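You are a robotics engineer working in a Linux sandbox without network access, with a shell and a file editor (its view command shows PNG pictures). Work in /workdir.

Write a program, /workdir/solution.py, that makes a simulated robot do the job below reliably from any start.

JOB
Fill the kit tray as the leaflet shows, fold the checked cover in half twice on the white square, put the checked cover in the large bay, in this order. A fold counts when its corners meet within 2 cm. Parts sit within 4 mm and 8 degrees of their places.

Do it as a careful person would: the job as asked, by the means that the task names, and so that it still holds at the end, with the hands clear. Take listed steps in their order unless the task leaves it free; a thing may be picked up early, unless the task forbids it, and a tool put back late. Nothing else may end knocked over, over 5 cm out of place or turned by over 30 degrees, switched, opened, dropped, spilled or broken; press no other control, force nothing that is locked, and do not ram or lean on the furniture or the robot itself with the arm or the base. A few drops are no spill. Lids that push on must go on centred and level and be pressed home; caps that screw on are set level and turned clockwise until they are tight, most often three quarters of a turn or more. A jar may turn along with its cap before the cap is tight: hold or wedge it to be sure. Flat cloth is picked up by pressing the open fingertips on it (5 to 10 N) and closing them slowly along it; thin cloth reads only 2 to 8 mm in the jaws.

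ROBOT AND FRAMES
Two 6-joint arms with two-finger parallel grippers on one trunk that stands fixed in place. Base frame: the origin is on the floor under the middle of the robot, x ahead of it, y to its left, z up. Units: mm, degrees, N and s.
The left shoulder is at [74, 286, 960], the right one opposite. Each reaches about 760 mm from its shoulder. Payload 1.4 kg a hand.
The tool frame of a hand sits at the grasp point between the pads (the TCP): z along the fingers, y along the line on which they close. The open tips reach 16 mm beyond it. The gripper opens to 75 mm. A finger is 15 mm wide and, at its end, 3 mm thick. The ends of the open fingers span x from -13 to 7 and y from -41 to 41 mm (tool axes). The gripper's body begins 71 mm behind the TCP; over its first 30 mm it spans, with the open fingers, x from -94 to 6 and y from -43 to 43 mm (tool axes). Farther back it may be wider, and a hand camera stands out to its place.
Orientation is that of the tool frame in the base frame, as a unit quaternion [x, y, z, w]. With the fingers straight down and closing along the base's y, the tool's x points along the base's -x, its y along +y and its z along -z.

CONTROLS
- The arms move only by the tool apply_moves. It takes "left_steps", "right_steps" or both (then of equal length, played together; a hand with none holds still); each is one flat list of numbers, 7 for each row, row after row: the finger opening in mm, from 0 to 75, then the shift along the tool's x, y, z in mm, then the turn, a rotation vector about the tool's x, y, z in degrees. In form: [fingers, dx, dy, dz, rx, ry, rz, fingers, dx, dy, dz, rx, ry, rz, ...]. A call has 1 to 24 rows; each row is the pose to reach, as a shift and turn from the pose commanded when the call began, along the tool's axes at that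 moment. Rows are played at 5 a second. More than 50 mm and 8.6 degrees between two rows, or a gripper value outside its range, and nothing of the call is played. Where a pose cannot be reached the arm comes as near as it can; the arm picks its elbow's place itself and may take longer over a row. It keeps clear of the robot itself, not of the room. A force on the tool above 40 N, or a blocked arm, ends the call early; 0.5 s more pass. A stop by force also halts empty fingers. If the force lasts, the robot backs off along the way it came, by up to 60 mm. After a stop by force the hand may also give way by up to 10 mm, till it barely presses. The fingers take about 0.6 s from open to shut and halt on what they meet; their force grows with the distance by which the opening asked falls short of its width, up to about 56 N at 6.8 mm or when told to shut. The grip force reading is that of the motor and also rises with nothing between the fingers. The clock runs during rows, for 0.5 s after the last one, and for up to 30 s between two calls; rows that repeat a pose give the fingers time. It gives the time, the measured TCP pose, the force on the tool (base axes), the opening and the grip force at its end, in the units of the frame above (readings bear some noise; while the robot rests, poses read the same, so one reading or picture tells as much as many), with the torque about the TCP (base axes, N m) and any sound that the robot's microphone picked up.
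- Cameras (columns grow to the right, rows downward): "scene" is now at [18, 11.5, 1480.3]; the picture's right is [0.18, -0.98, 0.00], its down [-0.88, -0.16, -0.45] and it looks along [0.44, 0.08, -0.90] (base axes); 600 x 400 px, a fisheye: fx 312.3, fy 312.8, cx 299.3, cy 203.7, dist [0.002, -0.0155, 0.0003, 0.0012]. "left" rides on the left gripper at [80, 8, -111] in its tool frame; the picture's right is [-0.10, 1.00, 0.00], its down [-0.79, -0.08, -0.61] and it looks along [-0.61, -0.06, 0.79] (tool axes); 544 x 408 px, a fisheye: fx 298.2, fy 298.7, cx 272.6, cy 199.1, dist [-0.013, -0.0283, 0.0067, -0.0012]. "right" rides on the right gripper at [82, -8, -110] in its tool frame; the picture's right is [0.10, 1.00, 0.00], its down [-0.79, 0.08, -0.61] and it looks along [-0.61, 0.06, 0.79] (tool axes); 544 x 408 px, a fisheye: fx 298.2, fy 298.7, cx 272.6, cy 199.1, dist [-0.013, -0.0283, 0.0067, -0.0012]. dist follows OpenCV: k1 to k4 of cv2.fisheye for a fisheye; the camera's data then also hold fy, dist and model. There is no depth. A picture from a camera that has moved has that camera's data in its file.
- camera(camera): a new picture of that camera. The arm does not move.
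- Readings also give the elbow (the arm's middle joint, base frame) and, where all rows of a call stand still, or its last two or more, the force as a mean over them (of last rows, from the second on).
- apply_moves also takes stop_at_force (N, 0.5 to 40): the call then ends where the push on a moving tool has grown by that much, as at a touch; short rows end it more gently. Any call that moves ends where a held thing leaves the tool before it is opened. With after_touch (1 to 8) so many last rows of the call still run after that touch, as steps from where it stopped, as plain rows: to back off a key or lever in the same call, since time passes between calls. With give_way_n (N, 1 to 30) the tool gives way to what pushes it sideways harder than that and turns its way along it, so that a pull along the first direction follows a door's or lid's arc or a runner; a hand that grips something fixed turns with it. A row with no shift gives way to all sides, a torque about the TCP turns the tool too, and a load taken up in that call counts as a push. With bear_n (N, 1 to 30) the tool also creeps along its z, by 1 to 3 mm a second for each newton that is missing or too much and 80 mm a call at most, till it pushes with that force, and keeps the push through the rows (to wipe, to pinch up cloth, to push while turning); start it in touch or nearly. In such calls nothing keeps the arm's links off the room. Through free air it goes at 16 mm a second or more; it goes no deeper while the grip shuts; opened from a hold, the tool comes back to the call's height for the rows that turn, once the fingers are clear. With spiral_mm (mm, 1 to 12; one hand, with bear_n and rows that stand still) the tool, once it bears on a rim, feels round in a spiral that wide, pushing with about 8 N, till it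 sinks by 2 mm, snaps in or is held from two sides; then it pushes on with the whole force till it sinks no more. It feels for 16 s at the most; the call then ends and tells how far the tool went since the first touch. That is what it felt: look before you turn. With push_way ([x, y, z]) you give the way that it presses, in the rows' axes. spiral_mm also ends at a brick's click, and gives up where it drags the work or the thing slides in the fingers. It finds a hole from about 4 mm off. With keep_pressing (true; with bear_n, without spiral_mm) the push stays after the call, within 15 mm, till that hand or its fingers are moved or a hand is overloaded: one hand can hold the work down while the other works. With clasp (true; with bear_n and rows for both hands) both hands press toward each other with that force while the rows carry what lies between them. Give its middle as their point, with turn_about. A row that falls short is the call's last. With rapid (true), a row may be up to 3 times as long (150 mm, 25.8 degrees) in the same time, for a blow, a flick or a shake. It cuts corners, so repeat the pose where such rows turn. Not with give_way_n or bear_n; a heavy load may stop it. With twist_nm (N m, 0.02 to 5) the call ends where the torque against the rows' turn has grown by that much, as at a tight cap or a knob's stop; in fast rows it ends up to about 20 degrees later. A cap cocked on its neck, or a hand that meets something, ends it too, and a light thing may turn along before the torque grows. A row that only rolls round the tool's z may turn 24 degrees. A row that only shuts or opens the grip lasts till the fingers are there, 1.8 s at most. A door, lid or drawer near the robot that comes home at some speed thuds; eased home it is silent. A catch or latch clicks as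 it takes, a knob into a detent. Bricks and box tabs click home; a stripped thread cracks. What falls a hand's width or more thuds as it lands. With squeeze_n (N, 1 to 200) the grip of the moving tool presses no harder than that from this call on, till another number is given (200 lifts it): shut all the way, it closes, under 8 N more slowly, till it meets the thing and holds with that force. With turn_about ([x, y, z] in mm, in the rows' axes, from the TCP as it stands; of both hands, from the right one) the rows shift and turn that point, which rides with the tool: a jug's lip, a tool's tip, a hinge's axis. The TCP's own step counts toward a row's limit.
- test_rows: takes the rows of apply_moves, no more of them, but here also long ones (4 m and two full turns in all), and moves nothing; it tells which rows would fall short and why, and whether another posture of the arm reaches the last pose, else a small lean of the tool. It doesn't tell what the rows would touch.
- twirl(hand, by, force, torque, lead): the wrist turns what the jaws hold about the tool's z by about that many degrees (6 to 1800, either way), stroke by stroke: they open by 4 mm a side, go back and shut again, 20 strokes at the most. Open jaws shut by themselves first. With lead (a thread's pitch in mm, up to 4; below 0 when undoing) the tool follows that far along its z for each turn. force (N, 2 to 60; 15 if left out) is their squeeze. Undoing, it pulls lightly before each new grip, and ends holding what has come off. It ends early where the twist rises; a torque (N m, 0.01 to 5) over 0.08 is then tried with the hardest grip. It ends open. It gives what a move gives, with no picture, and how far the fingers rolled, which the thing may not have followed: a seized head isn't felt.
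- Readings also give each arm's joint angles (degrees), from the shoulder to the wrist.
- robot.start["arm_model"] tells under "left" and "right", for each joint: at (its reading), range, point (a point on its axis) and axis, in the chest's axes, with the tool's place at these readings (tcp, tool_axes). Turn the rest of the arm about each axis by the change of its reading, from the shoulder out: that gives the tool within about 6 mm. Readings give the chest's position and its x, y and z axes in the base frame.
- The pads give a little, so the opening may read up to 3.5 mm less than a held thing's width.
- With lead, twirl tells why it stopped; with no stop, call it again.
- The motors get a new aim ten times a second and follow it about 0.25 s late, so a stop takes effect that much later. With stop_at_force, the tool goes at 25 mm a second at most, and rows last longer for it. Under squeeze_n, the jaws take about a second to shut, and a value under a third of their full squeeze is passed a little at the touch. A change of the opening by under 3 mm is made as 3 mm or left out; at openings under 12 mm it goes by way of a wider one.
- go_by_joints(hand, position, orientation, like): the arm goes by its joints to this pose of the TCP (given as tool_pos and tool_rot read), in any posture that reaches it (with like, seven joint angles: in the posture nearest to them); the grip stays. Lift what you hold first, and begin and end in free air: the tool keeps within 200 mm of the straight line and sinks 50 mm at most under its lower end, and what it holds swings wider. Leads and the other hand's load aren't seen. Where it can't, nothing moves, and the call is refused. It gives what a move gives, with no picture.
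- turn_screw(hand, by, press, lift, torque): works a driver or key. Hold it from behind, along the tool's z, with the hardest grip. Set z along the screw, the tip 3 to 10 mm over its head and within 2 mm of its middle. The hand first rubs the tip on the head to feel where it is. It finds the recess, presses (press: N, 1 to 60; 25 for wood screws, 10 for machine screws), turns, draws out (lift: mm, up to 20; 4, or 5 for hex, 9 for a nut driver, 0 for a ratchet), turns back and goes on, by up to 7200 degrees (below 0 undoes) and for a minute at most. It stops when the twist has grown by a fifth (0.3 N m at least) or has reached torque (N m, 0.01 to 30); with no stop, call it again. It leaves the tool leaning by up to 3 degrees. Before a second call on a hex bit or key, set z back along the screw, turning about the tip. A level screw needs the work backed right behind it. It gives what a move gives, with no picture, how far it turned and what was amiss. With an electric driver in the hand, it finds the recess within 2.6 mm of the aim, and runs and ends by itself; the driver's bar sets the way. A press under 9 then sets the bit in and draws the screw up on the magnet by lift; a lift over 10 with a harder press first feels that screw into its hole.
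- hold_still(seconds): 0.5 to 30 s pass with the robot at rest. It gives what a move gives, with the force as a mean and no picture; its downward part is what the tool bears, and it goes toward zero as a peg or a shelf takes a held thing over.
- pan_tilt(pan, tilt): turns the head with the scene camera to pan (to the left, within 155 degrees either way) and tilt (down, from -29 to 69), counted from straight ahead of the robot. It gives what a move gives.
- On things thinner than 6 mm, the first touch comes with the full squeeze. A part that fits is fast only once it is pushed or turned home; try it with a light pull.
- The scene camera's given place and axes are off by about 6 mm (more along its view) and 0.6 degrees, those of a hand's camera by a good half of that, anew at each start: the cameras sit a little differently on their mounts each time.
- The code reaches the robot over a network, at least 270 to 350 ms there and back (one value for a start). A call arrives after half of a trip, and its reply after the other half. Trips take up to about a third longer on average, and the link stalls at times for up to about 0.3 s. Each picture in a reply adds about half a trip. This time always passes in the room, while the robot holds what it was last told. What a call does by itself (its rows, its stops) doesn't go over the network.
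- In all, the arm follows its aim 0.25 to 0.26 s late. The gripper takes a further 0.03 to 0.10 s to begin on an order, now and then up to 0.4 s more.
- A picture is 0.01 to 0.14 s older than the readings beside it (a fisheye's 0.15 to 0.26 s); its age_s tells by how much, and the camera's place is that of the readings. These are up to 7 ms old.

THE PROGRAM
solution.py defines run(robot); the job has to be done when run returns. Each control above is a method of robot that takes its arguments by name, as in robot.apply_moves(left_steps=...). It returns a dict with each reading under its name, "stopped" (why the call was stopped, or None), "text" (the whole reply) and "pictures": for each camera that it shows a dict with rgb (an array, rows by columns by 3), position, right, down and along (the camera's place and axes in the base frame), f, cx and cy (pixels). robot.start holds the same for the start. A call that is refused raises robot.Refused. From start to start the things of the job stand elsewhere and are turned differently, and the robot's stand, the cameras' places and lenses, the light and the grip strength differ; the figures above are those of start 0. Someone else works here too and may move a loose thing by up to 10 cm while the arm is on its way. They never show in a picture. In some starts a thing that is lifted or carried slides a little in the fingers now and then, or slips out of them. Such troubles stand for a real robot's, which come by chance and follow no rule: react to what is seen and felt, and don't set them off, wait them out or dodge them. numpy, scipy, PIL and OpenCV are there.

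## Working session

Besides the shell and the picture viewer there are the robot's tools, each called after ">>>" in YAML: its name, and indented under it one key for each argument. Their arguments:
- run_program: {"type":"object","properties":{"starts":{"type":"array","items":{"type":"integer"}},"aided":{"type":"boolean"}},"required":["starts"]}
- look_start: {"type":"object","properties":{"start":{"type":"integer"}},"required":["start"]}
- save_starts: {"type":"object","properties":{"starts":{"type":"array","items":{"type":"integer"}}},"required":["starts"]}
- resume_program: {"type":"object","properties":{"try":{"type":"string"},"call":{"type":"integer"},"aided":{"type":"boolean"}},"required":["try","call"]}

Start 0 reads:
t: 0.0
left_tool_pos: [271.6, 43.3, 987.7]
left_tool_rot: [0.007, 1.0, 0.002, 0.006]
left_wrist_force: [0.1, -0.3, -0.4]
left_moment: [0.04, 0.0, 0.03]
left_width: 75.0
left_grip_force: 0.0
left_joint angles: [45.5, 19.9, 0.0, 79.3, 80.5, 90.7, 44.7]
left_elbow: [136.9, 222.0, 1208.1]
right_tool_pos: [214.6, -507.6, 1006.3]
right_tool_rot: [0.007, 1.0, 0.0, -0.003]
right_wrist_force: [-0.4, -0.1, 0.4]
right_moment: [0.0, 0.0, 0.02]
right_width: 75.0
right_grip_force: 0.1
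right_joint angles: [-46.3, 3.7, 0.0, 94.8, 81.6, 90.2, -45.5]
right_elbow: [85.9, -327.1, 1222.9]
chest position: [-0.1, 0.1, 960.1]
chest axes: [[1.0, 0.0, 0.0], [0.0, 1.0, 0.0], [0.0, 0.0, 1.0]]
head pan, tilt: [10.2, 63.6]
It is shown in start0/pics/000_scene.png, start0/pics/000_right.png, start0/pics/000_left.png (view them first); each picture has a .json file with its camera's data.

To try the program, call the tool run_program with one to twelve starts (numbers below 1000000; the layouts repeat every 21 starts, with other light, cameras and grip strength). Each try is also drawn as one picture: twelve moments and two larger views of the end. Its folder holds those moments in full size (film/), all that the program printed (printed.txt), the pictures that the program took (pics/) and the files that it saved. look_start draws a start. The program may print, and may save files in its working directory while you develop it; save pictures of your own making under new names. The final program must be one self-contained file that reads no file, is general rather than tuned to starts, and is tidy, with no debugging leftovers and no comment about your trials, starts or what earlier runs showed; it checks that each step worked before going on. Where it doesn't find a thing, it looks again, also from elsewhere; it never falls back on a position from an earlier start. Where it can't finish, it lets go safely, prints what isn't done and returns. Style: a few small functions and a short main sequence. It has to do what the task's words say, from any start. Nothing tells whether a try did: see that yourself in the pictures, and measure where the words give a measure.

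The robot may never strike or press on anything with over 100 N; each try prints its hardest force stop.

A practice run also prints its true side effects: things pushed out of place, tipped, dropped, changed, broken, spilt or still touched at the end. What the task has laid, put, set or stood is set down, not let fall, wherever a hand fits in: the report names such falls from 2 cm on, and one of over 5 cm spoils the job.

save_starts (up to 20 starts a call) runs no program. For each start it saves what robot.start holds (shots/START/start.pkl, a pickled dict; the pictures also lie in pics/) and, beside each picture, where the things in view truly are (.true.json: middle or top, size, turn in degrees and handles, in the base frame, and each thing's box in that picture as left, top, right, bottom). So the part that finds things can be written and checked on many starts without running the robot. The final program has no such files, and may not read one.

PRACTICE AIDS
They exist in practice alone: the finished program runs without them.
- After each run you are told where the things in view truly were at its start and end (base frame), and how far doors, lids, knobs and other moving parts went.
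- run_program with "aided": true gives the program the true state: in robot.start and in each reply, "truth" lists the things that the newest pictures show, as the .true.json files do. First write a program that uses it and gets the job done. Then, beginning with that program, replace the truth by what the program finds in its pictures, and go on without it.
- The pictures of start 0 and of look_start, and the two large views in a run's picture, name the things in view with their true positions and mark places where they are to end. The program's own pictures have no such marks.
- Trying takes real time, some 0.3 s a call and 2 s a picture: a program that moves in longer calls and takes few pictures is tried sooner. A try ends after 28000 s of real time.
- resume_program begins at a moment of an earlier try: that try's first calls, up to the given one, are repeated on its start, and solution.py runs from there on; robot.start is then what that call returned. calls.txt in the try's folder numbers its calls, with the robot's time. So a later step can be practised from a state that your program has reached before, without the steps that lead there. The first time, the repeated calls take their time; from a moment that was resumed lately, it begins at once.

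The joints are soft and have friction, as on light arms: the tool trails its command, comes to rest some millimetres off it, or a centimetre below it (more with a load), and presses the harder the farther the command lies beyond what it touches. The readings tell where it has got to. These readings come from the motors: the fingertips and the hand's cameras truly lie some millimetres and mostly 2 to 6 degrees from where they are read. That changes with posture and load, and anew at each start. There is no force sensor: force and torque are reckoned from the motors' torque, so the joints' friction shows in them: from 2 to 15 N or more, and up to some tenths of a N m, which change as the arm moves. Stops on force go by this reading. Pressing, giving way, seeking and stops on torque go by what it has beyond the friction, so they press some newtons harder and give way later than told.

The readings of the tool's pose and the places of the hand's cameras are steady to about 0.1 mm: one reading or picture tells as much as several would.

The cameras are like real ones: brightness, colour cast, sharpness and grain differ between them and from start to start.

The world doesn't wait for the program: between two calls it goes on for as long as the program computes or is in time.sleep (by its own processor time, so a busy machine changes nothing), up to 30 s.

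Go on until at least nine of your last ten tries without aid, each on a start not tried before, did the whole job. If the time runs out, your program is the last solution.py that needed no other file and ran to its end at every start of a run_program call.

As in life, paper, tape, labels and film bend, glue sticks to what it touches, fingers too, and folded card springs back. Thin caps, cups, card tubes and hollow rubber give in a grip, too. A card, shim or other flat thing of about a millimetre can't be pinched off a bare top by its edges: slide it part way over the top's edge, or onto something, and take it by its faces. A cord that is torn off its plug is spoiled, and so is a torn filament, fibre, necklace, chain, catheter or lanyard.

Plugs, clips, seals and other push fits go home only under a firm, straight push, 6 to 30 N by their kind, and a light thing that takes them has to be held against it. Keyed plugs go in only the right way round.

```bash
cd /workdir; ls -laR . | head -50; cat start0/pics/*.json; nproc; free -g; python3 -V
```

```text
.:
total 16
drwxr-xr-x  4 agent agent 4096 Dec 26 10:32 .
drwxr-xr-x 22 root  root  4096 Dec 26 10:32 ..
drwxr-xr-x  2 agent agent 4096 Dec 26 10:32 pics
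drwxr-xr-x  3 agent agent 4096 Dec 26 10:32 start0

./pics:
total 8
drwxr-xr-x 2 agent agent 4096 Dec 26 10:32 .
drwxr-xr-x 4 agent agent 4096 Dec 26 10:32 ..

./start0:
total 12
drwxr-xr-x 3 agent agent 4096 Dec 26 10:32 .
drwxr-xr-x 4 agent agent 4096 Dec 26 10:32 ..
drwxr-xr-x 2 agent agent 4096 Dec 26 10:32 pics

./start0/pics:
total 972
drwxr-xr-x 2 agent agent   4096 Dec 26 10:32 .
drwxr-xr-x 3 agent agent   4096 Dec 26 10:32 ..
-rw-r--r-- 1 agent agent    273 Jan  1  1970 000_left.json
-rw-r--r-- 1 agent agent 321940 Jan  1  1970 000_left.png
-rw-r--r-- 1 agent agent    274 Jan  1  1970 000_right.json
-rw-r--r-- 1 agent agent 287170 Jan  1  1970 000_right.png
-rw-r--r-- 1 agent agent    267 Jan  1  1970 000_scene.json
-rw-r--r-- 1 agent agent 360375 Jan  1  1970 000_scene.png
{"position": [190.1, 52.2, 1097.1], "right": [0.1108, 0.9938, 0.0063], "down": [0.7783, -0.0908, 0.6213], "along": [0.6181, -0.0639, -0.7835], "f": 298.2, "cx": 272.6, "cy": 199.1, "fy": 298.7, "dist": [-0.013, -0.0283, 0.0067, -0.0012], "model": "fisheye", "age_s": 0.197}{"position": [133.4, -514.5, 1117.6], "right": [-0.0841, 0.9965, 0.0015], "down": [0.7906, 0.0659, 0.6087], "along": [0.6065, 0.0523, -0.7933], "f": 298.2, "cx": 272.6, "cy": 199.1, "fy": 298.7, "dist": [-0.013, -0.0283, 0.0067, -0.0012], "model": "fisheye", "age_s": 0.184}{"position": [18.0, 11.5, 1480.3], "right": [0.1779, -0.984, 0.0], "down": [-0.8812, -0.1593, -0.4451], "along": [0.438, 0.0792, -0.8955], "f": 312.3, "cx": 299.3, "cy": 203.7, "fy": 312.8, "dist": [0.002, -0.0155, 0.0003, 0.0012], "model": "fisheye", "age_s": 0.209}2
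               total        used        free      shared  buff/cache   available
Mem:               3           0           3           0           0           3
Swap:              0           0           0
Python 3.13.15
```

View /workdir/start0/pics/000_scene.png

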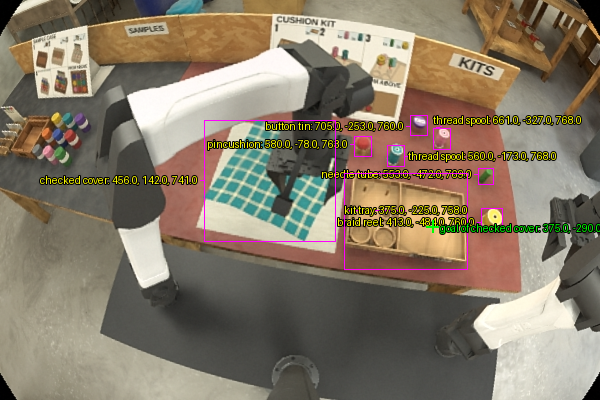

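View /workdir/start0/pics/000_right.png

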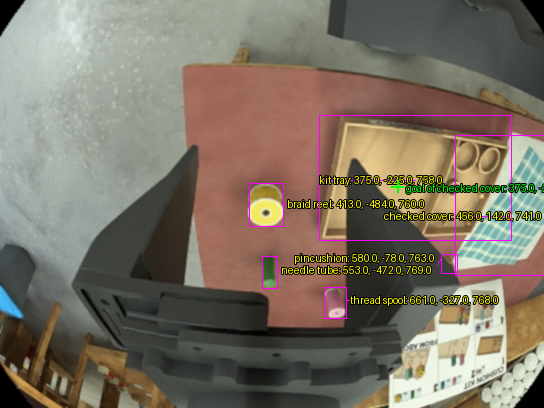

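View /workdir/start0/pics/000_left.png

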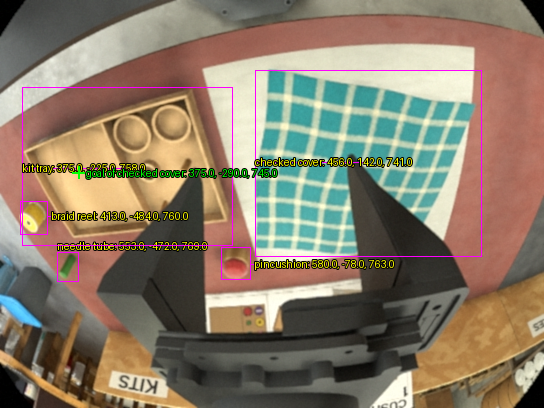

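>>> save_starts:
  starts: [0,1,2,3,4,5,6,7,8,9,10,11,12,13,14,15,16,17,18,19]

```text
shots/0: start.pkl, pics/000_scene.true.json, pics/000_right.true.json, pics/000_left.true.json
shots/1: start.pkl, pics/000_scene.true.json, pics/000_right.true.json, pics/000_left.true.json
shots/2: start.pkl, pics/000_scene.true.json, pics/000_right.true.json, pics/000_left.true.json
shots/3: start.pkl, pics/000_scene.true.json, pics/000_right.true.json, pics/000_left.true.json
shots/4: start.pkl, pics/000_scene.true.json, pics/000_right.true.json, pics/000_left.true.json
shots/5: start.pkl, pics/000_scene.true.json, pics/000_right.true.json, pics/000_left.true.json
shots/6: start.pkl, pics/000_scene.true.json, pics/000_right.true.json, pics/000_left.true.json
shots/7: start.pkl, pics/000_scene.true.json, pics/000_right.true.json, pics/000_left.true.json
shots/8: start.pkl, pics/000_scene.true.json, pics/000_right.true.json, pics/000_left.true.json
shots/9: start.pkl, pics/000_scene.true.json, pics/000_right.true.json, pics/000_left.true.json
shots/10: start.pkl, pics/000_scene.true.json, pics/000_right.true.json, pics/000_left.true.json
shots/11: start.pkl, pics/000_scene.true.json, pics/000_right.true.json, pics/000_left.true.json
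shots/12: start.pkl, pics/000_scene.true.json, pics/000_right.true.json, pics/000_left.true.json
shots/13: start.pkl, pics/000_scene.true.json, pics/000_right.true.json, pics/000_left.true.json
shots/14: start.pkl, pics/000_scene.true.json, pics/000_right.true.json, pics/000_left.true.json
shots/15: start.pkl, pics/000_scene.true.json, pics/000_right.true.json, pics/000_left.true.json
shots/16: start.pkl, pics/000_scene.true.json, pics/000_right.true.json, pics/000_left.true.json
shots/17: start.pkl, pics/000_scene.true.json, pics/000_right.true.json, pics/000_left.true.json
shots/18: start.pkl, pics/000_scene.true.json, pics/000_right.true.json, pics/000_left.true.json
shots/19: start.pkl, pics/000_scene.true.json, pics/000_right.true.json, pics/000_left.true.json
```

>>> look_start:
  start: 1

```text
t: 0.0
left_tool_pos: [320.3, 84.8, 955.0]
left_tool_rot: [0.008, 1.0, -0.007, -0.002]
left_wrist_force: [-0.9, -0.1, -0.5]
left_moment: [0.02, -0.02, 0.01]
left_width: 75.1
left_grip_force: 0.1
left_joint angles: [35.0, 22.2, 0.0, 83.7, 73.8, 89.2, 34.2]
left_elbow: [158.0, 231.0, 1204.3]
right_tool_pos: [303.2, -549.9, 956.7]
right_tool_rot: [0.007, 1.0, -0.004, 0.008]
right_wrist_force: [-0.3, 0.0, -0.4]
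right_moment: [-0.02, 0.0, 0.02]
right_width: 75.1
right_grip_force: 0.1
right_joint angles: [-41.2, 23.4, 0.0, 81.4, 74.2, 89.8, -40.3]
right_elbow: [154.1, -382.2, 1202.0]
chest position: [-0.1, -0.0, 960.0]
chest axes: [[1.0, 0.0, 0.0], [0.0, 1.0, 0.0], [0.0, 0.0, 1.0]]
head pan, tilt: [17.9, 49.6]
pictures: runs/002_start1/pics/000_scene.png, runs/002_start1/pics/000_right.png, runs/002_start1/pics/000_left.png
```

```bash
cd /workdir; ls -R shots/0 runs; cat shots/0/pics/000_scene.true.json; echo; cat shots/1/pics/000_scene.true.json; python3 -c "
import pickle
d=pickle.load(open('shots/0/start.pkl','rb'))
for k,v in d.items():
    if k=='pictures':
        for c,p in v.items(): print(c,{a:(b if a!='rgb' else b.shape) for a,b in p.items()})
    else: print(repr(k),':',v)
"; pip list 2>/dev/null
```

```text
runs:
002_start1

runs/002_start1:
pics

runs/002_start1/pics:
000_left.json
000_left.png
000_right.json
000_right.png
000_scene.json
000_scene.png

shots/0:
pics
start.pkl

shots/0/pics:
000_left.json
000_left.png
000_left.true.json
000_right.json
000_right.png
000_right.true.json
000_scene.json
000_scene.png
000_scene.true.json
{"time_s": 0.0, "things": [{"name": "thread spool", "centre": [560.0, -173.0, 768.0], "size": [34.0, 34.0, 56.0], "yaw": -54.0, "tilt": 0, "foot_top_z": [740.0, 796.0], "box": [387, 145, 404, 166]}, {"name": "thread spool", "centre": [661.0, -327.0, 768.0], "size": [34.0, 34.0, 56.0], "yaw": 97.0, "tilt": 0, "foot_top_z": [740.0, 796.0], "box": [433, 128, 450, 149]}, {"name": "braid reel", "centre": [413.0, -484.0, 760.0], "size": [50.0, 50.0, 40.0], "yaw": 20.0, "tilt": 0, "foot_top_z": [740.0, 780.0], "box": [481, 208, 502, 231]}, {"name": "needle tube", "centre": [553.0, -472.0, 769.0], "size": [23.0, 23.0, 58.0], "yaw": 164.0, "tilt":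 0, "foot_top_z": [740.0, 798.0], "box": [478, 168, 493, 184]}, {"name": "button tin", "centre": [705.0, -253.0, 760.0], "size": [44.0, 44.0, 40.0], "yaw": 84.0, "tilt": 0, "foot_top_z": [740.0, 780.0], "box": [410, 115, 427, 135]}, {"name": "pincushion", "centre": [580.0, -78.0, 763.0], "size": [48.0, 48.0, 45.0], "yaw": 54.0, "tilt": 0, "foot_top_z": [740.0, 785.0], "box": [354, 136, 371, 156]}, {"name": "checked cover", "centre": [456.0, 142.0, 741.0], "corners": [[339.0, 331.0, 741.0], [270.0, 37.0, 742.0], [564.0, -39.0, 741.0], [633.0, 256.0, 741.0]], "top_z": 742.0, "own_corners": [[339.0, 331.0, 741.0], [270.0, 37.0, 742.0], [564.0, -39.0, 741.0], [633.0, 256.0, 741.0]], "lies_open": 1.0, "box": [204, 120, 335, 241]}, {"name": "white square", "top": [435.0, 140.0, 740.0], "size": [360.0, 360.0], "yaw": -90.0}, {"name": "large bay", "top": [375.0, -290.0, 745.0], "size": [186.0, 190.0], "yaw": -90.0}, {"name": "kit tray", "centre": [375.0, -225.0, 758.0], "size": [326.0, 200.0, 36.0], "yaw": -90.0, "tilt": 0, "foot_top_z": [740.0, 776.0], "box": [344, 173, 467, 269]}]}
{"time_s": 0.0, "things": [{"name": "thread spool", "centre": [525.0, -154.0, 768.0], "size": [34.0, 34.0, 56.0], "yaw": -146.0, "tilt": 0, "foot_top_z": [740.0, 796.0], "box": [403, 247, 420, 269]}, {"name": "thread spool", "centre": [674.0, -300.0, 768.0], "size": [34.0, 34.0, 56.0], "yaw": -95.0, "tilt": 0, "foot_top_z": [740.0, 796.0], "box": [450, 219, 467, 238]}, {"name": "braid reel", "centre": [589.0, -328.0, 760.0], "size": [50.0, 50.0, 40.0], "yaw": -99.0, "tilt": 0, "foot_top_z": [740.0, 780.0], "box": [455, 243, 476, 265]}, {"name": "needle tube", "centre": [514.0, -433.0, 769.0], "size": [23.0, 23.0, 58.0], "yaw": -73.0, "tilt": 0, "foot_top_z": [740.0, 798.0], "box": [488, 272, 504, 289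]}, {"name": "button tin", "centre": [587.0, -66.0, 760.0], "size": [44.0, 44.0, 40.0], "yaw": 68.0, "tilt": 0, "foot_top_z": [740.0, 780.0], "box": [375, 225, 393, 245]}, {"name": "pincushion", "centre": [568.0, -243.0, 763.0], "size": [48.0, 48.0, 45.0], "yaw": 92.0, "tilt": 0, "foot_top_z": [740.0, 785.0], "box": [430, 245, 449, 265]}, {"name": "checked cover", "centre": [466.0, 197.0, 741.0], "corners": [[606.0, 355.0, 741.0], [303.0, 347.0, 741.0], [316.0, 45.0, 742.0], [620.0, 53.0, 741.0]], "top_z": 742.0, "own_corners": [[303.0, 347.0, 741.0], [316.0, 45.0, 742.0], [620.0, 53.0, 741.0], [606.0, 355.0, 741.0]], "lies_open": 1.0, "box": [214, 202, 341, 311]}, {"name": "white square", "top": [435.0, 190.0, 740.0], "size": [360.0, 360.0], "yaw": -90.0}, {"name": "large bay", "top": [375.0, -240.0, 745.0], "size": [186.0, 190.0], "yaw": -90.0}, {"name": "kit tray", "centre": [375.0, -175.0, 758.0], "size": [326.0, 200.0, 36.0], "yaw": -90.0, "tilt": 0, "foot_top_z": [740.0, 776.0], "box": [338, 255, 475, 370]}]}'stopped' : None
'text' : t: 0.0
left_tool_pos: [271.6, 43.3, 987.7]
left_tool_rot: [0.007, 1.0, 0.002, 0.006]
left_wrist_force: [0.1, -0.3, -0.4]
left_moment: [0.04, 0.0, 0.03]
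left_width: 75.0
left_grip_force: 0.0
left_joint angles: [45.5, 19.9, 0.0, 79.3, 80.5, 90.7, 44.7]
left_elbow: [136.9, 222.0, 1208.1]
right_tool_pos: [214.6, -507.6, 1006.3]
right_tool_rot: [0.007, 1.0, 0.0, -0.003]
right_wrist_force: [-0.4, -0.1, 0.4]
right_moment: [0.0, 0.0, 0.02]
right_width: 75.0
right_grip_force: 0.1
right_joint angles: [-46.3, 3.7, 0.0, 94.8, 81.6, 90.2, -45.5]
right_elbow: [85.9, -327.1, 1222.9]
chest position: [-0.1, 0.1, 960.1]
chest axes: [[1.0, 0.0, 0.0], [0.0, 1.0, 0.0], [0.0, 0.0, 1.0]]
head pan, tilt: [10.2, 63.6]
't' : 0.0
'left_tool_pos' : [271.6, 43.3, 987.7]
'left_tool_rot' : [0.007, 1.0, 0.002, 0.006]
'left_wrist_force' : [0.1, -0.3, -0.4]
'left_moment' : [0.04, 0.0, 0.03]
'left_width' : 75.0
'left_grip_force' : 0.0
'left_joint angles' : [45.5, 19.9, 0.0, 79.3, 80.5, 90.7, 44.7]
'left_elbow' : [136.9, 222.0, 1208.1]
'right_tool_pos' : [214.6, -507.6, 1006.3]
'right_tool_rot' : [0.007, 1.0, 0.0, -0.003]
'right_wrist_force' : [-0.4, -0.1, 0.4]
'right_moment' : [0.0, 0.0, 0.02]
'right_width' : 75.0
'right_grip_force' : 0.1
'right_joint angles' : [-46.3, 3.7, 0.0, 94.8, 81.6, 90.2, -45.5]
'right_elbow' : [85.9, -327.1, 1222.9]
'chest position' : [-0.1, 0.1, 960.1]
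'chest axes' : [[1.0, 0.0, 0.0], [0.0, 1.0, 0.0], [0.0, 0.0, 1.0]]
'head pan, tilt' : [10.2, 63.6]
scene {'position': array([  18. ,   11.5, 1480.3]), 'right': array([ 0.1779, -0.984 ,  0.    ]), 'down': array([-0.8812, -0.1593, -0.4451]), 'along': array([ 0.438 ,  0.0792, -0.8955]), 'f': 312.3, 'cx': 299.3, 'cy': 203.7, 'fy': 312.8, 'dist': array([ 0.002 , -0.0155,  0.0003,  0.0012]), 'model': 'fisheye', 'age_s': 0.209, 'rgb': (400, 600, 3)}
right {'position': array([ 133.4, -514.5, 1117.6]), 'right': array([-0.0841,  0.9965,  0.0015]), 'down': array([0.7906, 0.0659, 0.6087]), 'along': array([ 0.6065,  0.0523, -0.7933]), 'f': 298.2, 'cx': 272.6, 'cy': 199.1, 'fy': 298.7, 'dist': array([-0.013 , -0.0283,  0.0067, -0.0012]), 'model': 'fisheye', 'age_s': 0.184, 'rgb': (408, 544, 3)}
left {'position': array([ 190.1,   52.2, 1097.1]), 'right': array([0.1108, 0.9938, 0.0063]), 'down': array([ 0.7783, -0.0908,  0.6213]), 'along': array([ 0.6181, -0.0639, -0.7835]), 'f': 298.2, 'cx': 272.6, 'cy': 199.1, 'fy': 298.7, 'dist': array([-0.013 , -0.0283,  0.0067, -0.0012]), 'model': 'fisheye', 'age_s': 0.197, 'rgb': (408, 544, 3)}
'arm_model' : {'left': {'at': [45.5, 19.85, 0.0, 79.34, 80.47, 90.65, 44.73], 'range': [[-148.0, 173.0], [-88.0, 118.0], [0.0, 0.0], [2.0, 175.0], [-88.0, 88.0], [2.0, 178.0], [-118.0, 118.0]], 'point': [[60.0, 300.0, -40.9], [74.0, 285.7, 0.0], [74.0, 285.7, 0.0], [136.8, 221.8, 248.3], [313.1, 42.5, 268.4], [341.1, 14.0, 194.6], [313.8, 42.3, 159.1]], 'axis': [[0.0, 0.0, -1.0], [0.7132, 0.701, 0.0], [0.0, 0.0, 0.0], [0.7132, 0.701, 0.0], [0.7132, 0.701, 0.0], [0.701, -0.7132, 0.0058], [-0.0122, -0.0039, 0.9999]], 'slides': [False, False, False, False, False, False, False], 'tcp': [271.5, 43.4, 27.6], 'tool_axes': [[-0.9998, 0.0133, -0.0122], [0.0133, 0.9999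, 0.004], [0.0122, 0.0039, -0.9999]]}, 'right': {'at': [-46.25, 3.74, 0.0, 94.79, 81.64, 90.18, -45.49], 'range': [[-148.0, 173.0], [-88.0, 118.0], [0.0, 0.0], [2.0, 175.0], [-88.0, 88.0], [2.0, 178.0], [-118.0, 118.0]], 'point': [[60.0, -300.0, -40.9], [73.8, -314.4, 0.0], [73.8, -314.4, 0.0], [85.8, -326.9, 263.4], [259.4, -508.3, 286.4], [286.6, -536.7, 212.3], [259.1, -508.2, 177.1]], 'axis': [[0.0, 0.0, 1.0], [0.7224, 0.6915, 0.0], [0.0, 0.0, 0.0], [0.7224, 0.6915, 0.0], [0.7224, 0.6915, 0.0], [-0.6915, 0.7224, 0.003], [-0.0044, 0.0, -1.0]], 'slides': [False, False, False, False, False, False, False], 'tcp': [214.5, -507.6, 46.3], 'tool_axes': [[-0.9999, 0.0134, 0.0044], [0.0134, 0.9999, -0.0001], [-0.0044, 0.0, -1.0]]}}
```

View /workdir/runs/002_start1/pics/000_scene.png

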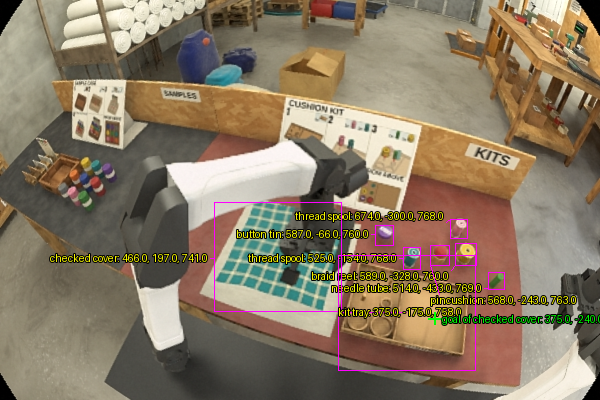

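```bash
cd /workdir; cat > tools_show.py <<'E'
import json,pickle,numpy as np
for s in range(20):
    th={}
    for c in ['scene','left','right']:
        for i,t in enumerate(json.load(open(f'shots/{s}/pics/000_{c}.true.json'))['things']):
            key=(t['name'],tuple(t.get('centre',t.get('top'))))
            th[key]=t
    d=pickle.load(open(f'shots/{s}/start.pkl','rb'))
    print('==',s,d['left_tool_pos'],d['right_tool_pos'],d['head pan, tilt'],d['chest position'])
    print('  '+'; '.join(f"{k[0]} {[int(x) for x in k[1]]} {[int(x) for x in t.get('size',[])]} {t.get('yaw')}" + (str([[int(x) for x in c[:2]] for c in t['corners']]) if 'corners' in t else '') for k,t in th.items()))
E
python3 tools_show.py
python3 -c "
import cv2,numpy as np
ims=[cv2.imread(f'shots/{s}/pics/000_scene.png') for s in range(12)]
cv2.imwrite('m.png',np.vstack([np.hstack(ims[i*3:i*3+3]) for i in range(4)]))
"
```

```text
== 0 [271.6, 43.3, 987.7] [214.6, -507.6, 1006.3] [10.2, 63.6] [-0.1, 0.1, 960.1]
  thread spool [560, -173, 768] [34, 34, 56] -54.0; thread spool [661, -327, 768] [34, 34, 56] 97.0; braid reel [413, -484, 760] [50, 50, 40] 20.0; needle tube [553, -472, 769] [23, 23, 58] 164.0; button tin [705, -253, 760] [44, 44, 40] 84.0; pincushion [580, -78, 763] [48, 48, 45] 54.0; checked cover [456, 142, 741] [] None[[339, 331], [270, 37], [564, -39], [633, 256]]; white square [435, 140, 740] [360, 360] -90.0; large bay [375, -290, 745] [186, 190] -90.0; kit tray [375, -225, 758] [326, 200, 36] -90.0
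== 1 [320.3, 84.8, 955.0] [303.2, -549.9, 956.7] [17.9, 49.6] [-0.1, -0.0, 960.0]
  thread spool [525, -154, 768] [34, 34, 56] -146.0; thread spool [674, -300, 768] [34, 34, 56] -95.0; braid reel [589, -328, 760] [50, 50, 40] -99.0; needle tube [514, -433, 769] [23, 23, 58] -73.0; button tin [587, -66, 760] [44, 44, 40] 68.0; pincushion [568, -243, 763] [48, 48, 45] 92.0; checked cover [466, 197, 741] [] None[[606, 355], [303, 347], [316, 45], [620, 53]]; white square [435, 190, 740] [360, 360] -90.0; large bay [375, -240, 745] [186, 190] -90.0; kit tray [375, -175, 758] [326, 200, 36] -90.0
== 2 [367.4, 310.1, 953.5] [366.0, -459.3, 952.3] [29.9, 68.8] [0.1, 0.1, 959.9]
  thread spool [500, -15, 768] [34, 34, 56] 65.0; thread spool [560, -70, 768] [34, 34, 56] -77.0; braid reel [584, 31, 760] [50, 50, 40] 19.0; needle tube [577, 160, 769] [23, 23, 58] 54.0; button tin [470, 76, 760] [44, 44, 40] 22.0; pincushion [583, -137, 763] [48, 48, 45] 15.0; checked cover [362, 318, 741] [] None[[232, 498], [184, 200], [483, 145], [531, 444]]; white square [385, 290, 740] [360, 360] -90.0; large bay [325, -140, 745] [186, 190] -90.0; leaflet [738, 162, 873] [420, 193, 265] -89.0; kit tray [325, -75, 758] [326, 200, 36] -90.0
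== 3 [307.7, 130.5, 1002.6] [313.7, -534.3, 955.0] [15.5, 68.8] [-0.1, 0.1, 960.0]
  thread spool [481, -314, 768] [34, 34, 56] 117.0; thread spool [351, -341, 768] [34, 34, 56] -93.0; braid reel [497, -222, 760] [50, 50, 40] -147.0; needle tube [494, 17, 769] [23, 23, 58] -82.0; button tin [566, -44, 760] [44, 44, 40] 125.0; pincushion [588, -196, 763] [48, 48, 45] -35.0; checked cover [403, 288, 741] [] None[[475, 487], [196, 367], [320, 92], [599, 211]]; white square [385, 240, 740] [360, 360] -90.0; large bay [325, -190, 745] [186, 190] -90.0; kit tray [325, -125, 758] [326, 200, 36] -90.0; leaflet [727, 176, 873] [420, 193, 265] -88.0
== 4 [261.2, 88.3, 984.5] [353.0, -173.1, 954.1] [-7.7, 50.2] [0.2, -0.0, 960.1]
  thread spool [523, -292, 768] [34, 34, 56] -153.0; thread spool [686, 64, 768] [34, 34, 56] -165.0; braid reel [451, -308, 760] [50, 50, 40] -159.0; needle tube [566, 32, 769] [23, 23, 58] 108.0; button tin [634, -149, 760] [44, 44, 40] -76.0; pincushion [674, -22, 763] [48, 48, 45] -1.0; checked cover [513, 308, 741] [] None[[636, 480], [335, 440], [380, 141], [681, 181]]; white square [485, 290, 740] [360, 360] -90.0; large bay [425, -140, 745] [186, 190] -90.0; kit tray [425, -75, 758] [326, 200, 36] -90.0
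== 5 [265.9, 49.2, 956.4] [263.3, -580.2, 955.8] [8.4, 49.7] [0.1, 0.2, 960.1]
  thread spool [564, -360, 768] [34, 34, 56] 134.0; thread spool [559, -236, 768] [34, 34, 56] -39.0; braid reel [644, -432, 760] [50, 50, 40] 81.0; needle tube [513, -106, 769] [23, 23, 58] -49.0; button tin [588, -77, 760] [44, 44, 40] 104.0; pincushion [765, -247, 763] [48, 48, 45] 34.0; checked cover [454, 188, 741] [] None[[557, 372], [263, 300], [340, 8], [635, 80]]; white square [435, 140, 740] [360, 360] -90.0; large bay [375, -290, 745] [186, 190] -90.0; kit tray [375, -225, 758] [326, 200, 36] -90.0
== 6 [269.5, 44.0, 995.4] [326.0, -223.1, 953.2] [-7.7, 49.0] [-0.0, -0.0, 960.1]
  thread spool [559, -211, 768] [34, 34, 56] 42.0; thread spool [596, -299, 768] [34, 34, 56] 110.0; braid reel [437, -420, 760] [50, 50, 40] 155.0; needle tube [599, -129, 769] [23, 23, 58] -178.0; button tin [521, -84, 760] [44, 44, 40] 73.0; pincushion [697, -375, 763] [48, 48, 45] 1.0; checked cover [417, 197, 741] [] None[[264, 358], [257, 56], [560, 42], [568, 345]]; white square [435, 190, 740] [360, 360] -90.0; large bay [375, -240, 745] [186, 190] -90.0; kit tray [375, -175, 758] [326, 200, 36] -90.0
== 7 [309.2, 127.5, 954.3] [316.3, -530.9, 954.8] [7.3, 46.5] [0.2, -0.0, 959.9]
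  thread spool [545, -240, 768] [34, 34, 56] 30.0; thread spool [466, -67, 768] [34, 34, 56] -92.0; braid reel [522, -318, 760] [50, 50, 40] -162.0; needle tube [520, -160, 769] [23, 23, 58] -40.0; button tin [519, 18, 760] [44, 44, 40] -72.0; pincushion [534, -73, 763] [48, 48, 45] 84.0; checked cover [419, 254, 741] [] None[[271, 419], [255, 118], [557, 95], [574, 397]]; white square [385, 240, 740] [360, 360] -90.0; large bay [325, -190, 745] [186, 190] -90.0; kit tray [325, -125, 758] [326, 200, 36] -90.0
== 8 [317.1, 98.5, 954.7] [306.4, -542.0, 956.0] [1.2, 45.2] [0.1, 0.0, 959.9]
  thread spool [484, -156, 768] [34, 34, 56] 32.0; thread spool [568, -281, 768] [34, 34, 56] 65.0; braid reel [417, -347, 760] [50, 50, 40] -97.0; needle tube [513, -307, 769] [23, 23, 58] -75.0; button tin [575, -174, 760] [44, 44, 40] 42.0; pincushion [527, -58, 763] [48, 48, 45] -119.0; checked cover [415, 238, 741] [] None[[529, 416], [231, 361], [291, 65], [589, 120]]; white square [385, 240, 740] [360, 360] -90.0; large bay [325, -190, 745] [186, 190] -90.0; kit tray [325, -125, 758] [326, 200, 36] -90.0; leaflet [715, 182, 873] [420, 193, 265] -88.0
== 9 [319.4, 96.5, 953.7] [220.8, -502.4, 1017.8] [-1.1, 68.8] [0.1, -0.1, 960.1]
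  thread spool [698, -395, 768] [34, 34, 56] 22.0; thread spool [553, -143, 768] [34, 34, 56] -168.0; braid reel [395, -449, 760] [50, 50, 40] -39.0; needle tube [520, -239, 769] [23, 23, 58] -92.0; button tin [634, 46, 760] [44, 44, 40] 123.0; pincushion [612, -322, 763] [48, 48, 45] -173.0; checked cover [429, 167, 741] [] None[[564, 330], [261, 311], [285, 10], [588, 28]]; white square [435, 140, 740] [360, 360] -90.0; large bay [375, -290, 745] [186, 190] -90.0; kit tray [375, -225, 758] [326, 200, 36] -90.0
== 10 [305.8, 137.1, 1002.7] [313.1, -539.4, 956.4] [-8.0, 57.7] [0.0, 0.0, 959.7]
  thread spool [523, -179, 768] [34, 34, 56] 141.0; thread spool [434, -399, 768] [34, 34, 56] -3.0; braid reel [660, -300, 760] [50, 50, 40] -13.0; needle tube [541, -315, 769] [23, 23, 58] -135.0; button tin [729, -153, 760] [44, 44, 40] 75.0; pincushion [511, -82, 763] [48, 48, 45] 45.0; checked cover [354, 256, 741] [] None[[477, 428], [176, 388], [221, 90], [522, 128]]; white square [385, 240, 740] [360, 360] -90.0; large bay [325, -190, 745] [186, 190] -90.0; kit tray [325, -125, 758] [326, 200, 36] -90.0; leaflet [705, 157, 873] [420, 193, 265] -94.0
== 11 [309.5, 119.3, 954.6] [312.0, -534.5, 954.8] [19.9, 50.3] [0.0, 0.1, 959.8]
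  thread spool [639, -196, 768] [34, 34, 56] -92.0; thread spool [519, -168, 768] [34, 34, 56] -80.0; braid reel [403, -370, 760] [50, 50, 40] -168.0; needle tube [503, -116, 769] [23, 23, 58] -117.0; button tin [443, -10, 760] [44, 44, 40] -112.0; pincushion [660, -106, 763] [48, 48, 45] -57.0; checked cover [349, 286, 741] [] None[[475, 454], [173, 421], [214, 121], [514, 158]]; white square [335, 240, 740] [360, 360] -90.0; large bay [275, -190, 745] [186, 190] -90.0; kit tray [275, -125, 758] [326, 200, 36] -90.0; leaflet [597, 212, 873] [420, 193, 265] -90.0
== 12 [337.6, 201.9, 954.2] [355.6, -477.8, 953.1] [0.7, 55.2] [0.2, 0.1, 960.0]
  thread spool [482, -73, 768] [34, 34, 56] -90.0; thread spool [503, -225, 768] [34, 34, 56] 7.0; braid reel [632, -142, 760] [50, 50, 40] -75.0; needle tube [544, -22, 769] [23, 23, 58] -77.0; button tin [561, 100, 760] [44, 44, 40] -158.0; pincushion [397, -339, 763] [48, 48, 45] 174.0; checked cover [375, 312, 741] [] None[[264, 503], [188, 211], [480, 128], [556, 421]]; white square [385, 290, 740] [360, 360] -90.0; large bay [325, -140, 745] [186, 190] -90.0; kit tray [325, -75, 758] [326, 200, 36] -90.0; leaflet [739, 141, 873] [420, 193, 265] -89.0
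== 13 [270.4, 44.4, 955.9] [224.5, -502.3, 1020.3] [-14.6, 67.1] [0.1, 0.1, 960.0]
  thread spool [576, -208, 768] [34, 34, 56] 178.0; thread spool [577, -469, 768] [34, 34, 56] 55.0; braid reel [551, -365, 760] [50, 50, 40] -5.0; needle tube [566, -61, 769] [23, 23, 58] 155.0; button tin [493, -71, 760] [44, 44, 40] -162.0; pincushion [519, -291, 763] [48, 48, 45] -70.0; checked cover [400, 197, 741] [] None[[495, 386], [204, 300], [294, 12], [586, 97]]; white square [385, 140, 740] [360, 360] -90.0; large bay [325, -290, 745] [186, 190] -90.0; kit tray [325, -225, 758] [326, 200, 36] -90.0
== 14 [259.3, 80.1, 986.3] [255.9, -473.7, 952.9] [-19.4, 68.8] [-0.1, 0.1, 959.9]
  thread spool [512, -164, 768] [34, 34, 56] 8.0; thread spool [484, -247, 768] [34, 34, 56] -179.0; braid reel [485, -346, 760] [50, 50, 40] 19.0; needle tube [562, 44, 769] [23, 23, 58] 70.0; button tin [489, -38, 760] [44, 44, 40] 89.0; pincushion [632, -165, 763] [48, 48, 45] -41.0; checked cover [362, 239, 741] [] None[[502, 397], [199, 389], [212, 87], [516, 95]]; white square [385, 240, 740] [360, 360] -90.0; large bay [325, -190, 745] [186, 190] -90.0; kit tray [325, -125, 758] [326, 200, 36] -90.0
== 15 [356.7, 172.8, 954.0] [335.0, -510.7, 955.6] [21.2, 68.8] [-0.0, 0.0, 960.0]
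  thread spool [575, 6, 768] [34, 34, 56] -128.0; thread spool [543, -182, 768] [34, 34, 56] -87.0; braid reel [477, -296, 760] [50, 50, 40] 78.0; needle tube [478, -146, 769] [23, 23, 58] -86.0; button tin [474, 31, 760] [44, 44, 40] 103.0; pincushion [560, -336, 763] [48, 48, 45] -59.0; checked cover [420, 261, 741] [] None[[296, 445], [239, 148], [535, 85], [593, 382]]; white square [385, 240, 740] [360, 360] -90.0; large bay [325, -190, 745] [186, 190] -90.0; kit tray [325, -125, 758] [326, 200, 36] -90.0; leaflet [729, 125, 873] [420, 193, 265] -90.0
== 16 [265.6, 69.4, 982.1] [254.4, -474.0, 995.4] [-18.1, 66.4] [0.1, 0.1, 960.0]
  thread spool [468, -37, 768] [34, 34, 56] -177.0; thread spool [509, -231, 768] [34, 34, 56] 2.0; braid reel [520, -125, 760] [50, 50, 40] 38.0; needle tube [456, -121, 769] [23, 23, 58] -6.0; button tin [607, -194, 760] [44, 44, 40] -27.0; pincushion [562, -27, 763] [48, 48, 45] -43.0; checked cover [371, 209, 741] [] None[[482, 389], [185, 329], [249, 34], [547, 93]]; white square [385, 190, 740] [360, 360] -90.0; large bay [325, -240, 745] [186, 190] -90.0; kit tray [325, -175, 758] [326, 200, 36] -90.0
== 17 [265.6, 46.9, 956.5] [223.2, -497.4, 1017.3] [24.5, 57.5] [0.1, 0.2, 960.1]
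  thread spool [555, -224, 768] [34, 34, 56] -13.0; thread spool [519, -373, 768] [34, 34, 56] 113.0; braid reel [643, -345, 760] [50, 50, 40] -58.0; needle tube [512, -314, 769] [23, 23, 58] -127.0; button tin [506, -80, 760] [44, 44, 40] 88.0; pincushion [495, -177, 763] [48, 48, 45] -177.0; checked cover [351, 145, 741] [] None[[497, 297], [193, 301], [195, -1], [499, -5]]; white square [385, 140, 740] [360, 360] -90.0; large bay [325, -290, 745] [186, 190] -90.0; kit tray [325, -225, 758] [326, 200, 36] -90.0
== 18 [269.1, 50.7, 954.7] [335.5, -261.6, 1001.1] [-15.4, 51.2] [0.2, -0.1, 959.9]
  thread spool [492, -81, 768] [34, 34, 56] -149.0; thread spool [416, -393, 768] [34, 34, 56] -9.0; braid reel [519, -397, 760] [50, 50, 40] 139.0; needle tube [565, -177, 769] [23, 23, 58] -17.0; button tin [507, -241, 760] [44, 44, 40] -75.0; pincushion [735, -129, 763] [48, 48, 45] -29.0; checked cover [409, 201, 741] [] None[[503, 390], [212, 303], [304, 16], [595, 102]]; white square [385, 190, 740] [360, 360] -90.0; large bay [325, -240, 745] [186, 190] -90.0; kit tray [325, -175, 758] [326, 200, 36] -90.0
== 19 [303.0, 137.9, 953.4] [251.0, -472.7, 982.4] [3.8, 68.8] [0.2, -0.0, 960.0]
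  thread spool [628, -196, 768] [34, 34, 56] -32.0; thread spool [565, 48, 768] [34, 34, 56] -41.0; braid reel [464, -373, 760] [50, 50, 40] -116.0; needle tube [580, -128, 769] [23, 23, 58] 131.0; button tin [483, -49, 760] [44, 44, 40] -84.0; pincushion [494, -145, 763] [48, 48, 45] 31.0; checked cover [385, 259, 741] [] None[[249, 434], [212, 134], [512, 91], [549, 391]]; white square [385, 240, 740] [360, 360] -90.0; large bay [325, -190, 745] [186, 190] -90.0; kit tray [325, -125, 758] [326, 200, 36] -90.0; leaflet [738, 105, 873] [420, 193, 265] -93.0
```

View /workdir/m.png

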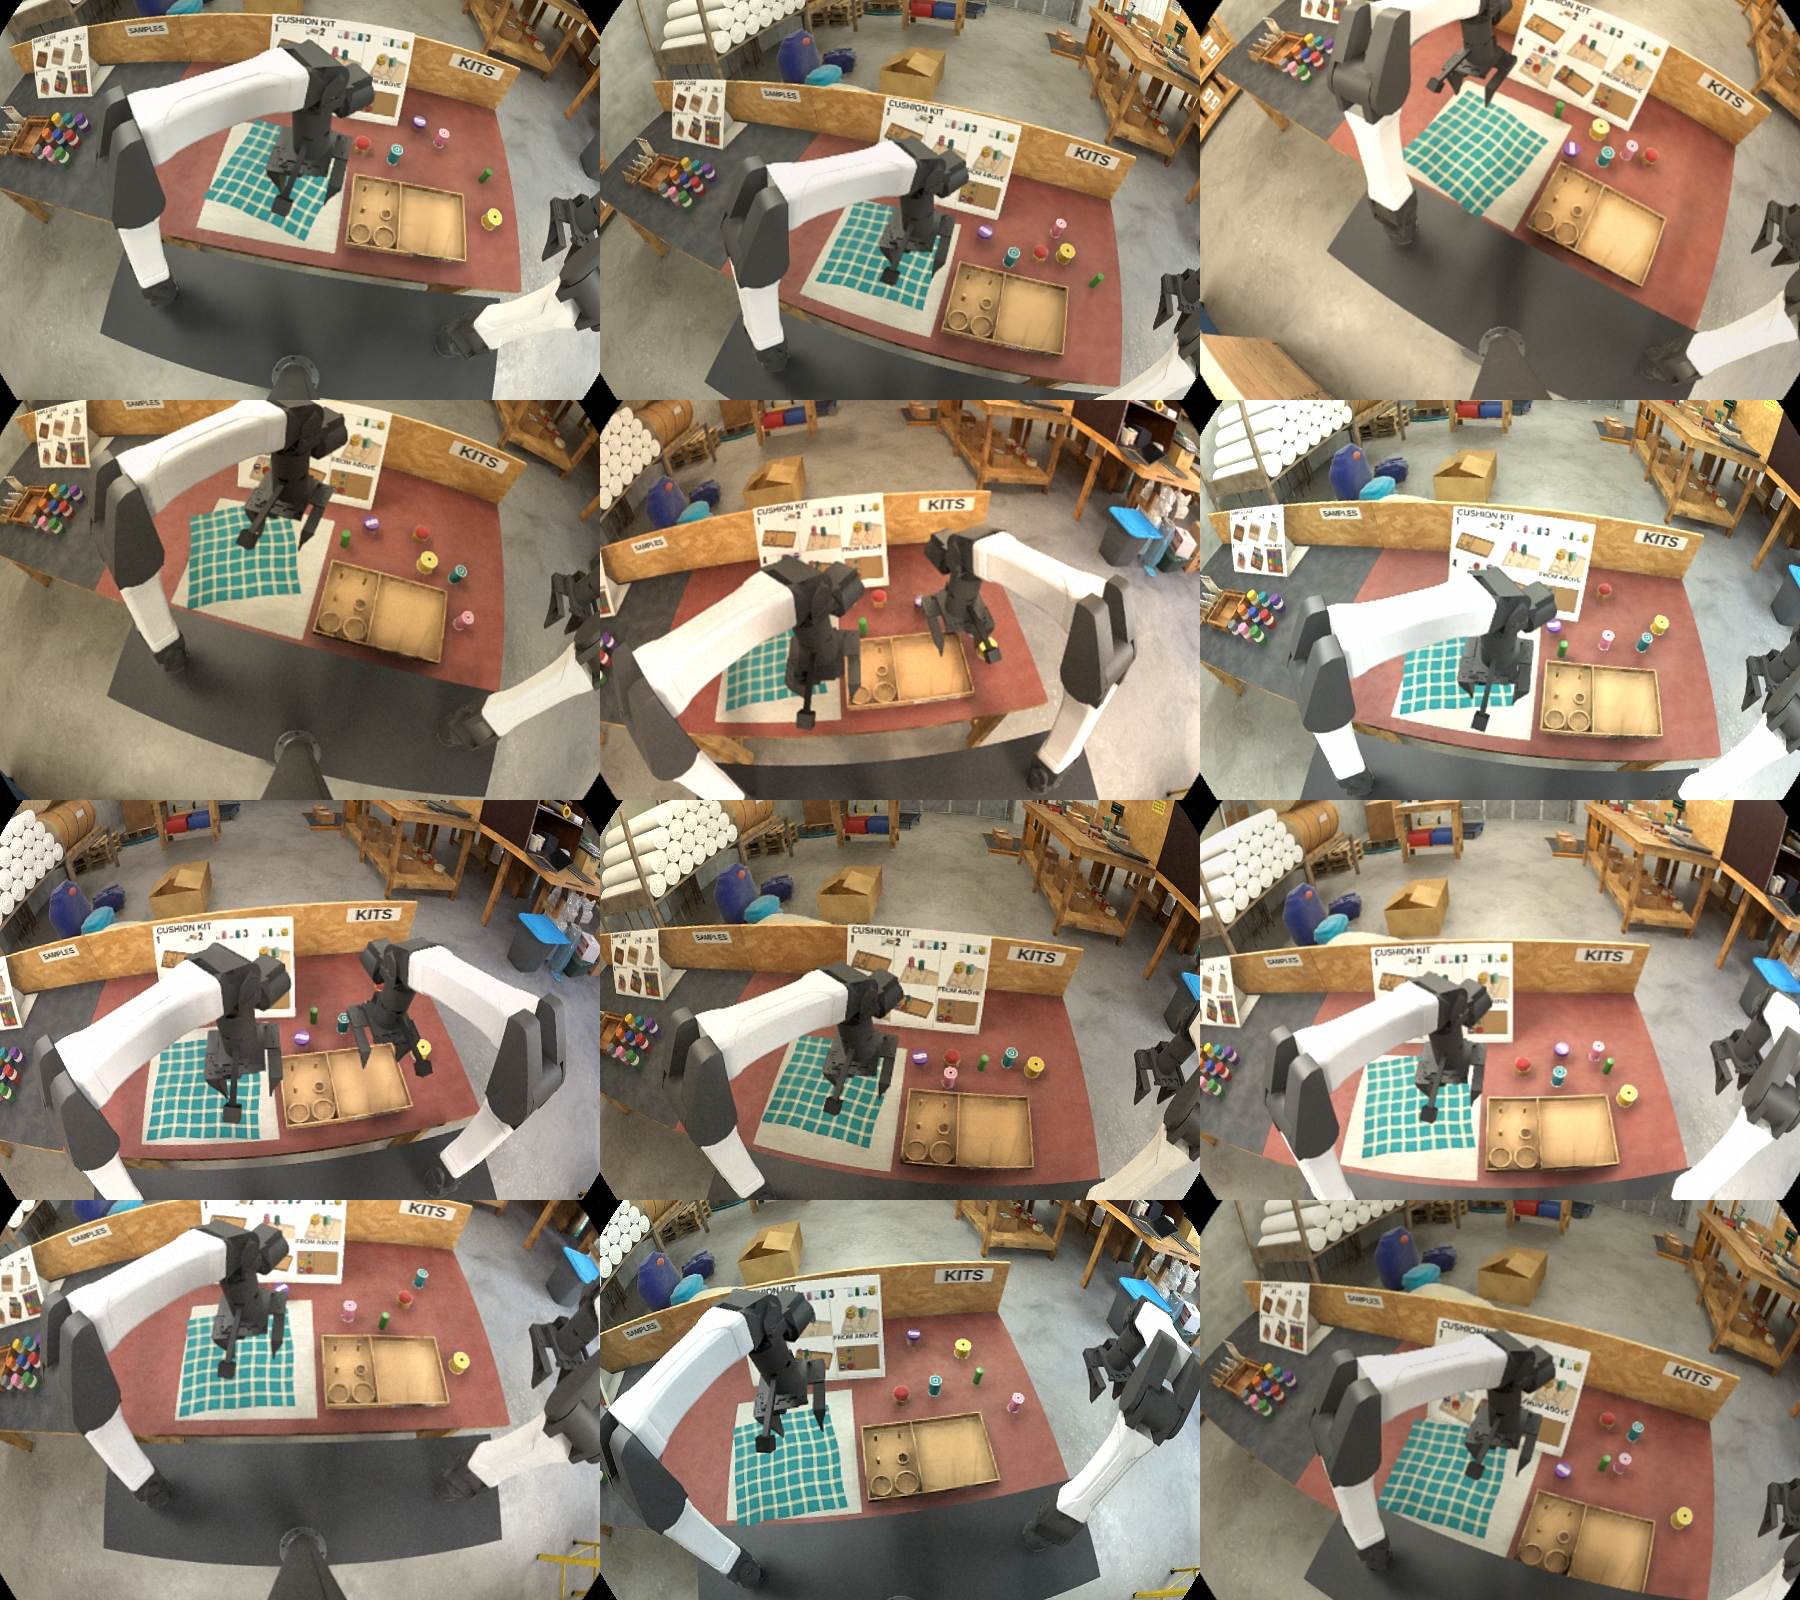

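```bash
mkdir -p /workdir/dev; cd /workdir; cat > dev/base0.py <<'E'
import numpy as np, cv2, pickle, time
from scipy.spatial.transform import Rotation as Rot, Slerp
DOWN = np.diag([-1.0, 1.0, -1.0])
def rz(d): return Rot.from_euler('z', d, degrees=True).as_matrix()
def ry(d): return Rot.from_euler('y', d, degrees=True).as_matrix()
def rx(d): return Rot.from_euler('x', d, degrees=True).as_matrix()
def rv(R): return Rot.from_matrix(R).as_rotvec(degrees=True)
def rm(v): return Rot.from_rotvec(v, degrees=True).as_matrix()
LOG=[]
class Arm:
    def __init__(s, robot, side):
        s.robot, s.side = robot, side
        s.read(robot.start)
        s.p, s.R, s.w = s.mp.copy(), s.mR.copy(), 75.0
    def read(s, r):
        s.last = r
        s.mp = np.array(r[s.side+'_tool_pos'], float)
        s.mR = Rot.from_quat(r[s.side+'_tool_rot']).as_matrix()
    def rows(s, p, R, w, step=40, turn=8):
        n = int(max(1, np.ceil(np.linalg.norm(p-s.p)/step), np.ceil(np.linalg.norm(rv(s.R.T@R))/turn)))
        v = rv(s.R.T@R)
        return [(s.p+(p-s.p)*k/n, s.R@rm(v*k/n), w) for k in range(1,n+1)]
    def play(s, poses, **kw):
        for i in range(0, len(poses), 24):
            ch = poses[i:i+24]; flat=[]
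            for p,R,w in ch: flat += [float(w), *map(float,s.R.T@(p-s.p)), *map(float,rv(s.R.T@R))]
            r = s.robot.apply_moves(**{s.side+'_steps': flat}, **kw)
            s.p, s.R, s.w = ch[-1]; s.read(r)
        return r
    def go(s, p, R=None, w=None, step=40, **kw):
        r = s.play(s.rows(np.array(p,float), s.R if R is None else R, s.w if w is None else w, step), **kw)
        print(s.side,'go',np.round(s.p,1),'err',np.round(s.mp-s.p,1),np.round(rv(s.mR@s.R.T),1),'F',r[s.side+'_wrist_force'],'q',r[s.side+'_joint angles'],r['stopped'],'pics',list(r.get('pictures',{})))
        return r
E
cat dev/base0.py > solution.py; cat >> solution.py <<'E'
def run(robot):
    L, R = Arm(robot,'left'), Arm(robot,'right')
    tr = {t['name']:t for t in robot.start['truth']} if isinstance(robot.start['truth'],list) else robot.start['truth']
    print(robot.start['truth'])
    r = L.go([300,520,1000], DOWN); print(r['text']); print(r.keys())
    r = R.go([300,-520,1000], DOWN)
    r = robot.pan_tilt(pan=0, tilt=55); print(r['text']); print(r.keys())
    r = robot.camera(camera='scene'); print(r['text']); print(r.keys())
    tr = {t['name']:t for t in r['truth']}
    print(tr)
    lf = np.array(tr['leaflet']['centre']) if 'leaflet' in tr else np.array([780,100,873.])
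    for dy in (100,0,-100):
        L.go([lf[0]-240,lf[1]+dy,930], ry(-45)@DOWN)
        r = robot.camera(camera='left')
    L.go([300,520,1000], DOWN)
    c = np.array(tr['kit tray']['centre'])
    for d in ([0,100,150],[0,100,80],[-60,100,80],[0,0,150]):
        R.go(c+d, DOWN)
        r = robot.camera(camera='right')
    R.go([300,-520,1000], DOWN)
E
```

```text
(no output)
```

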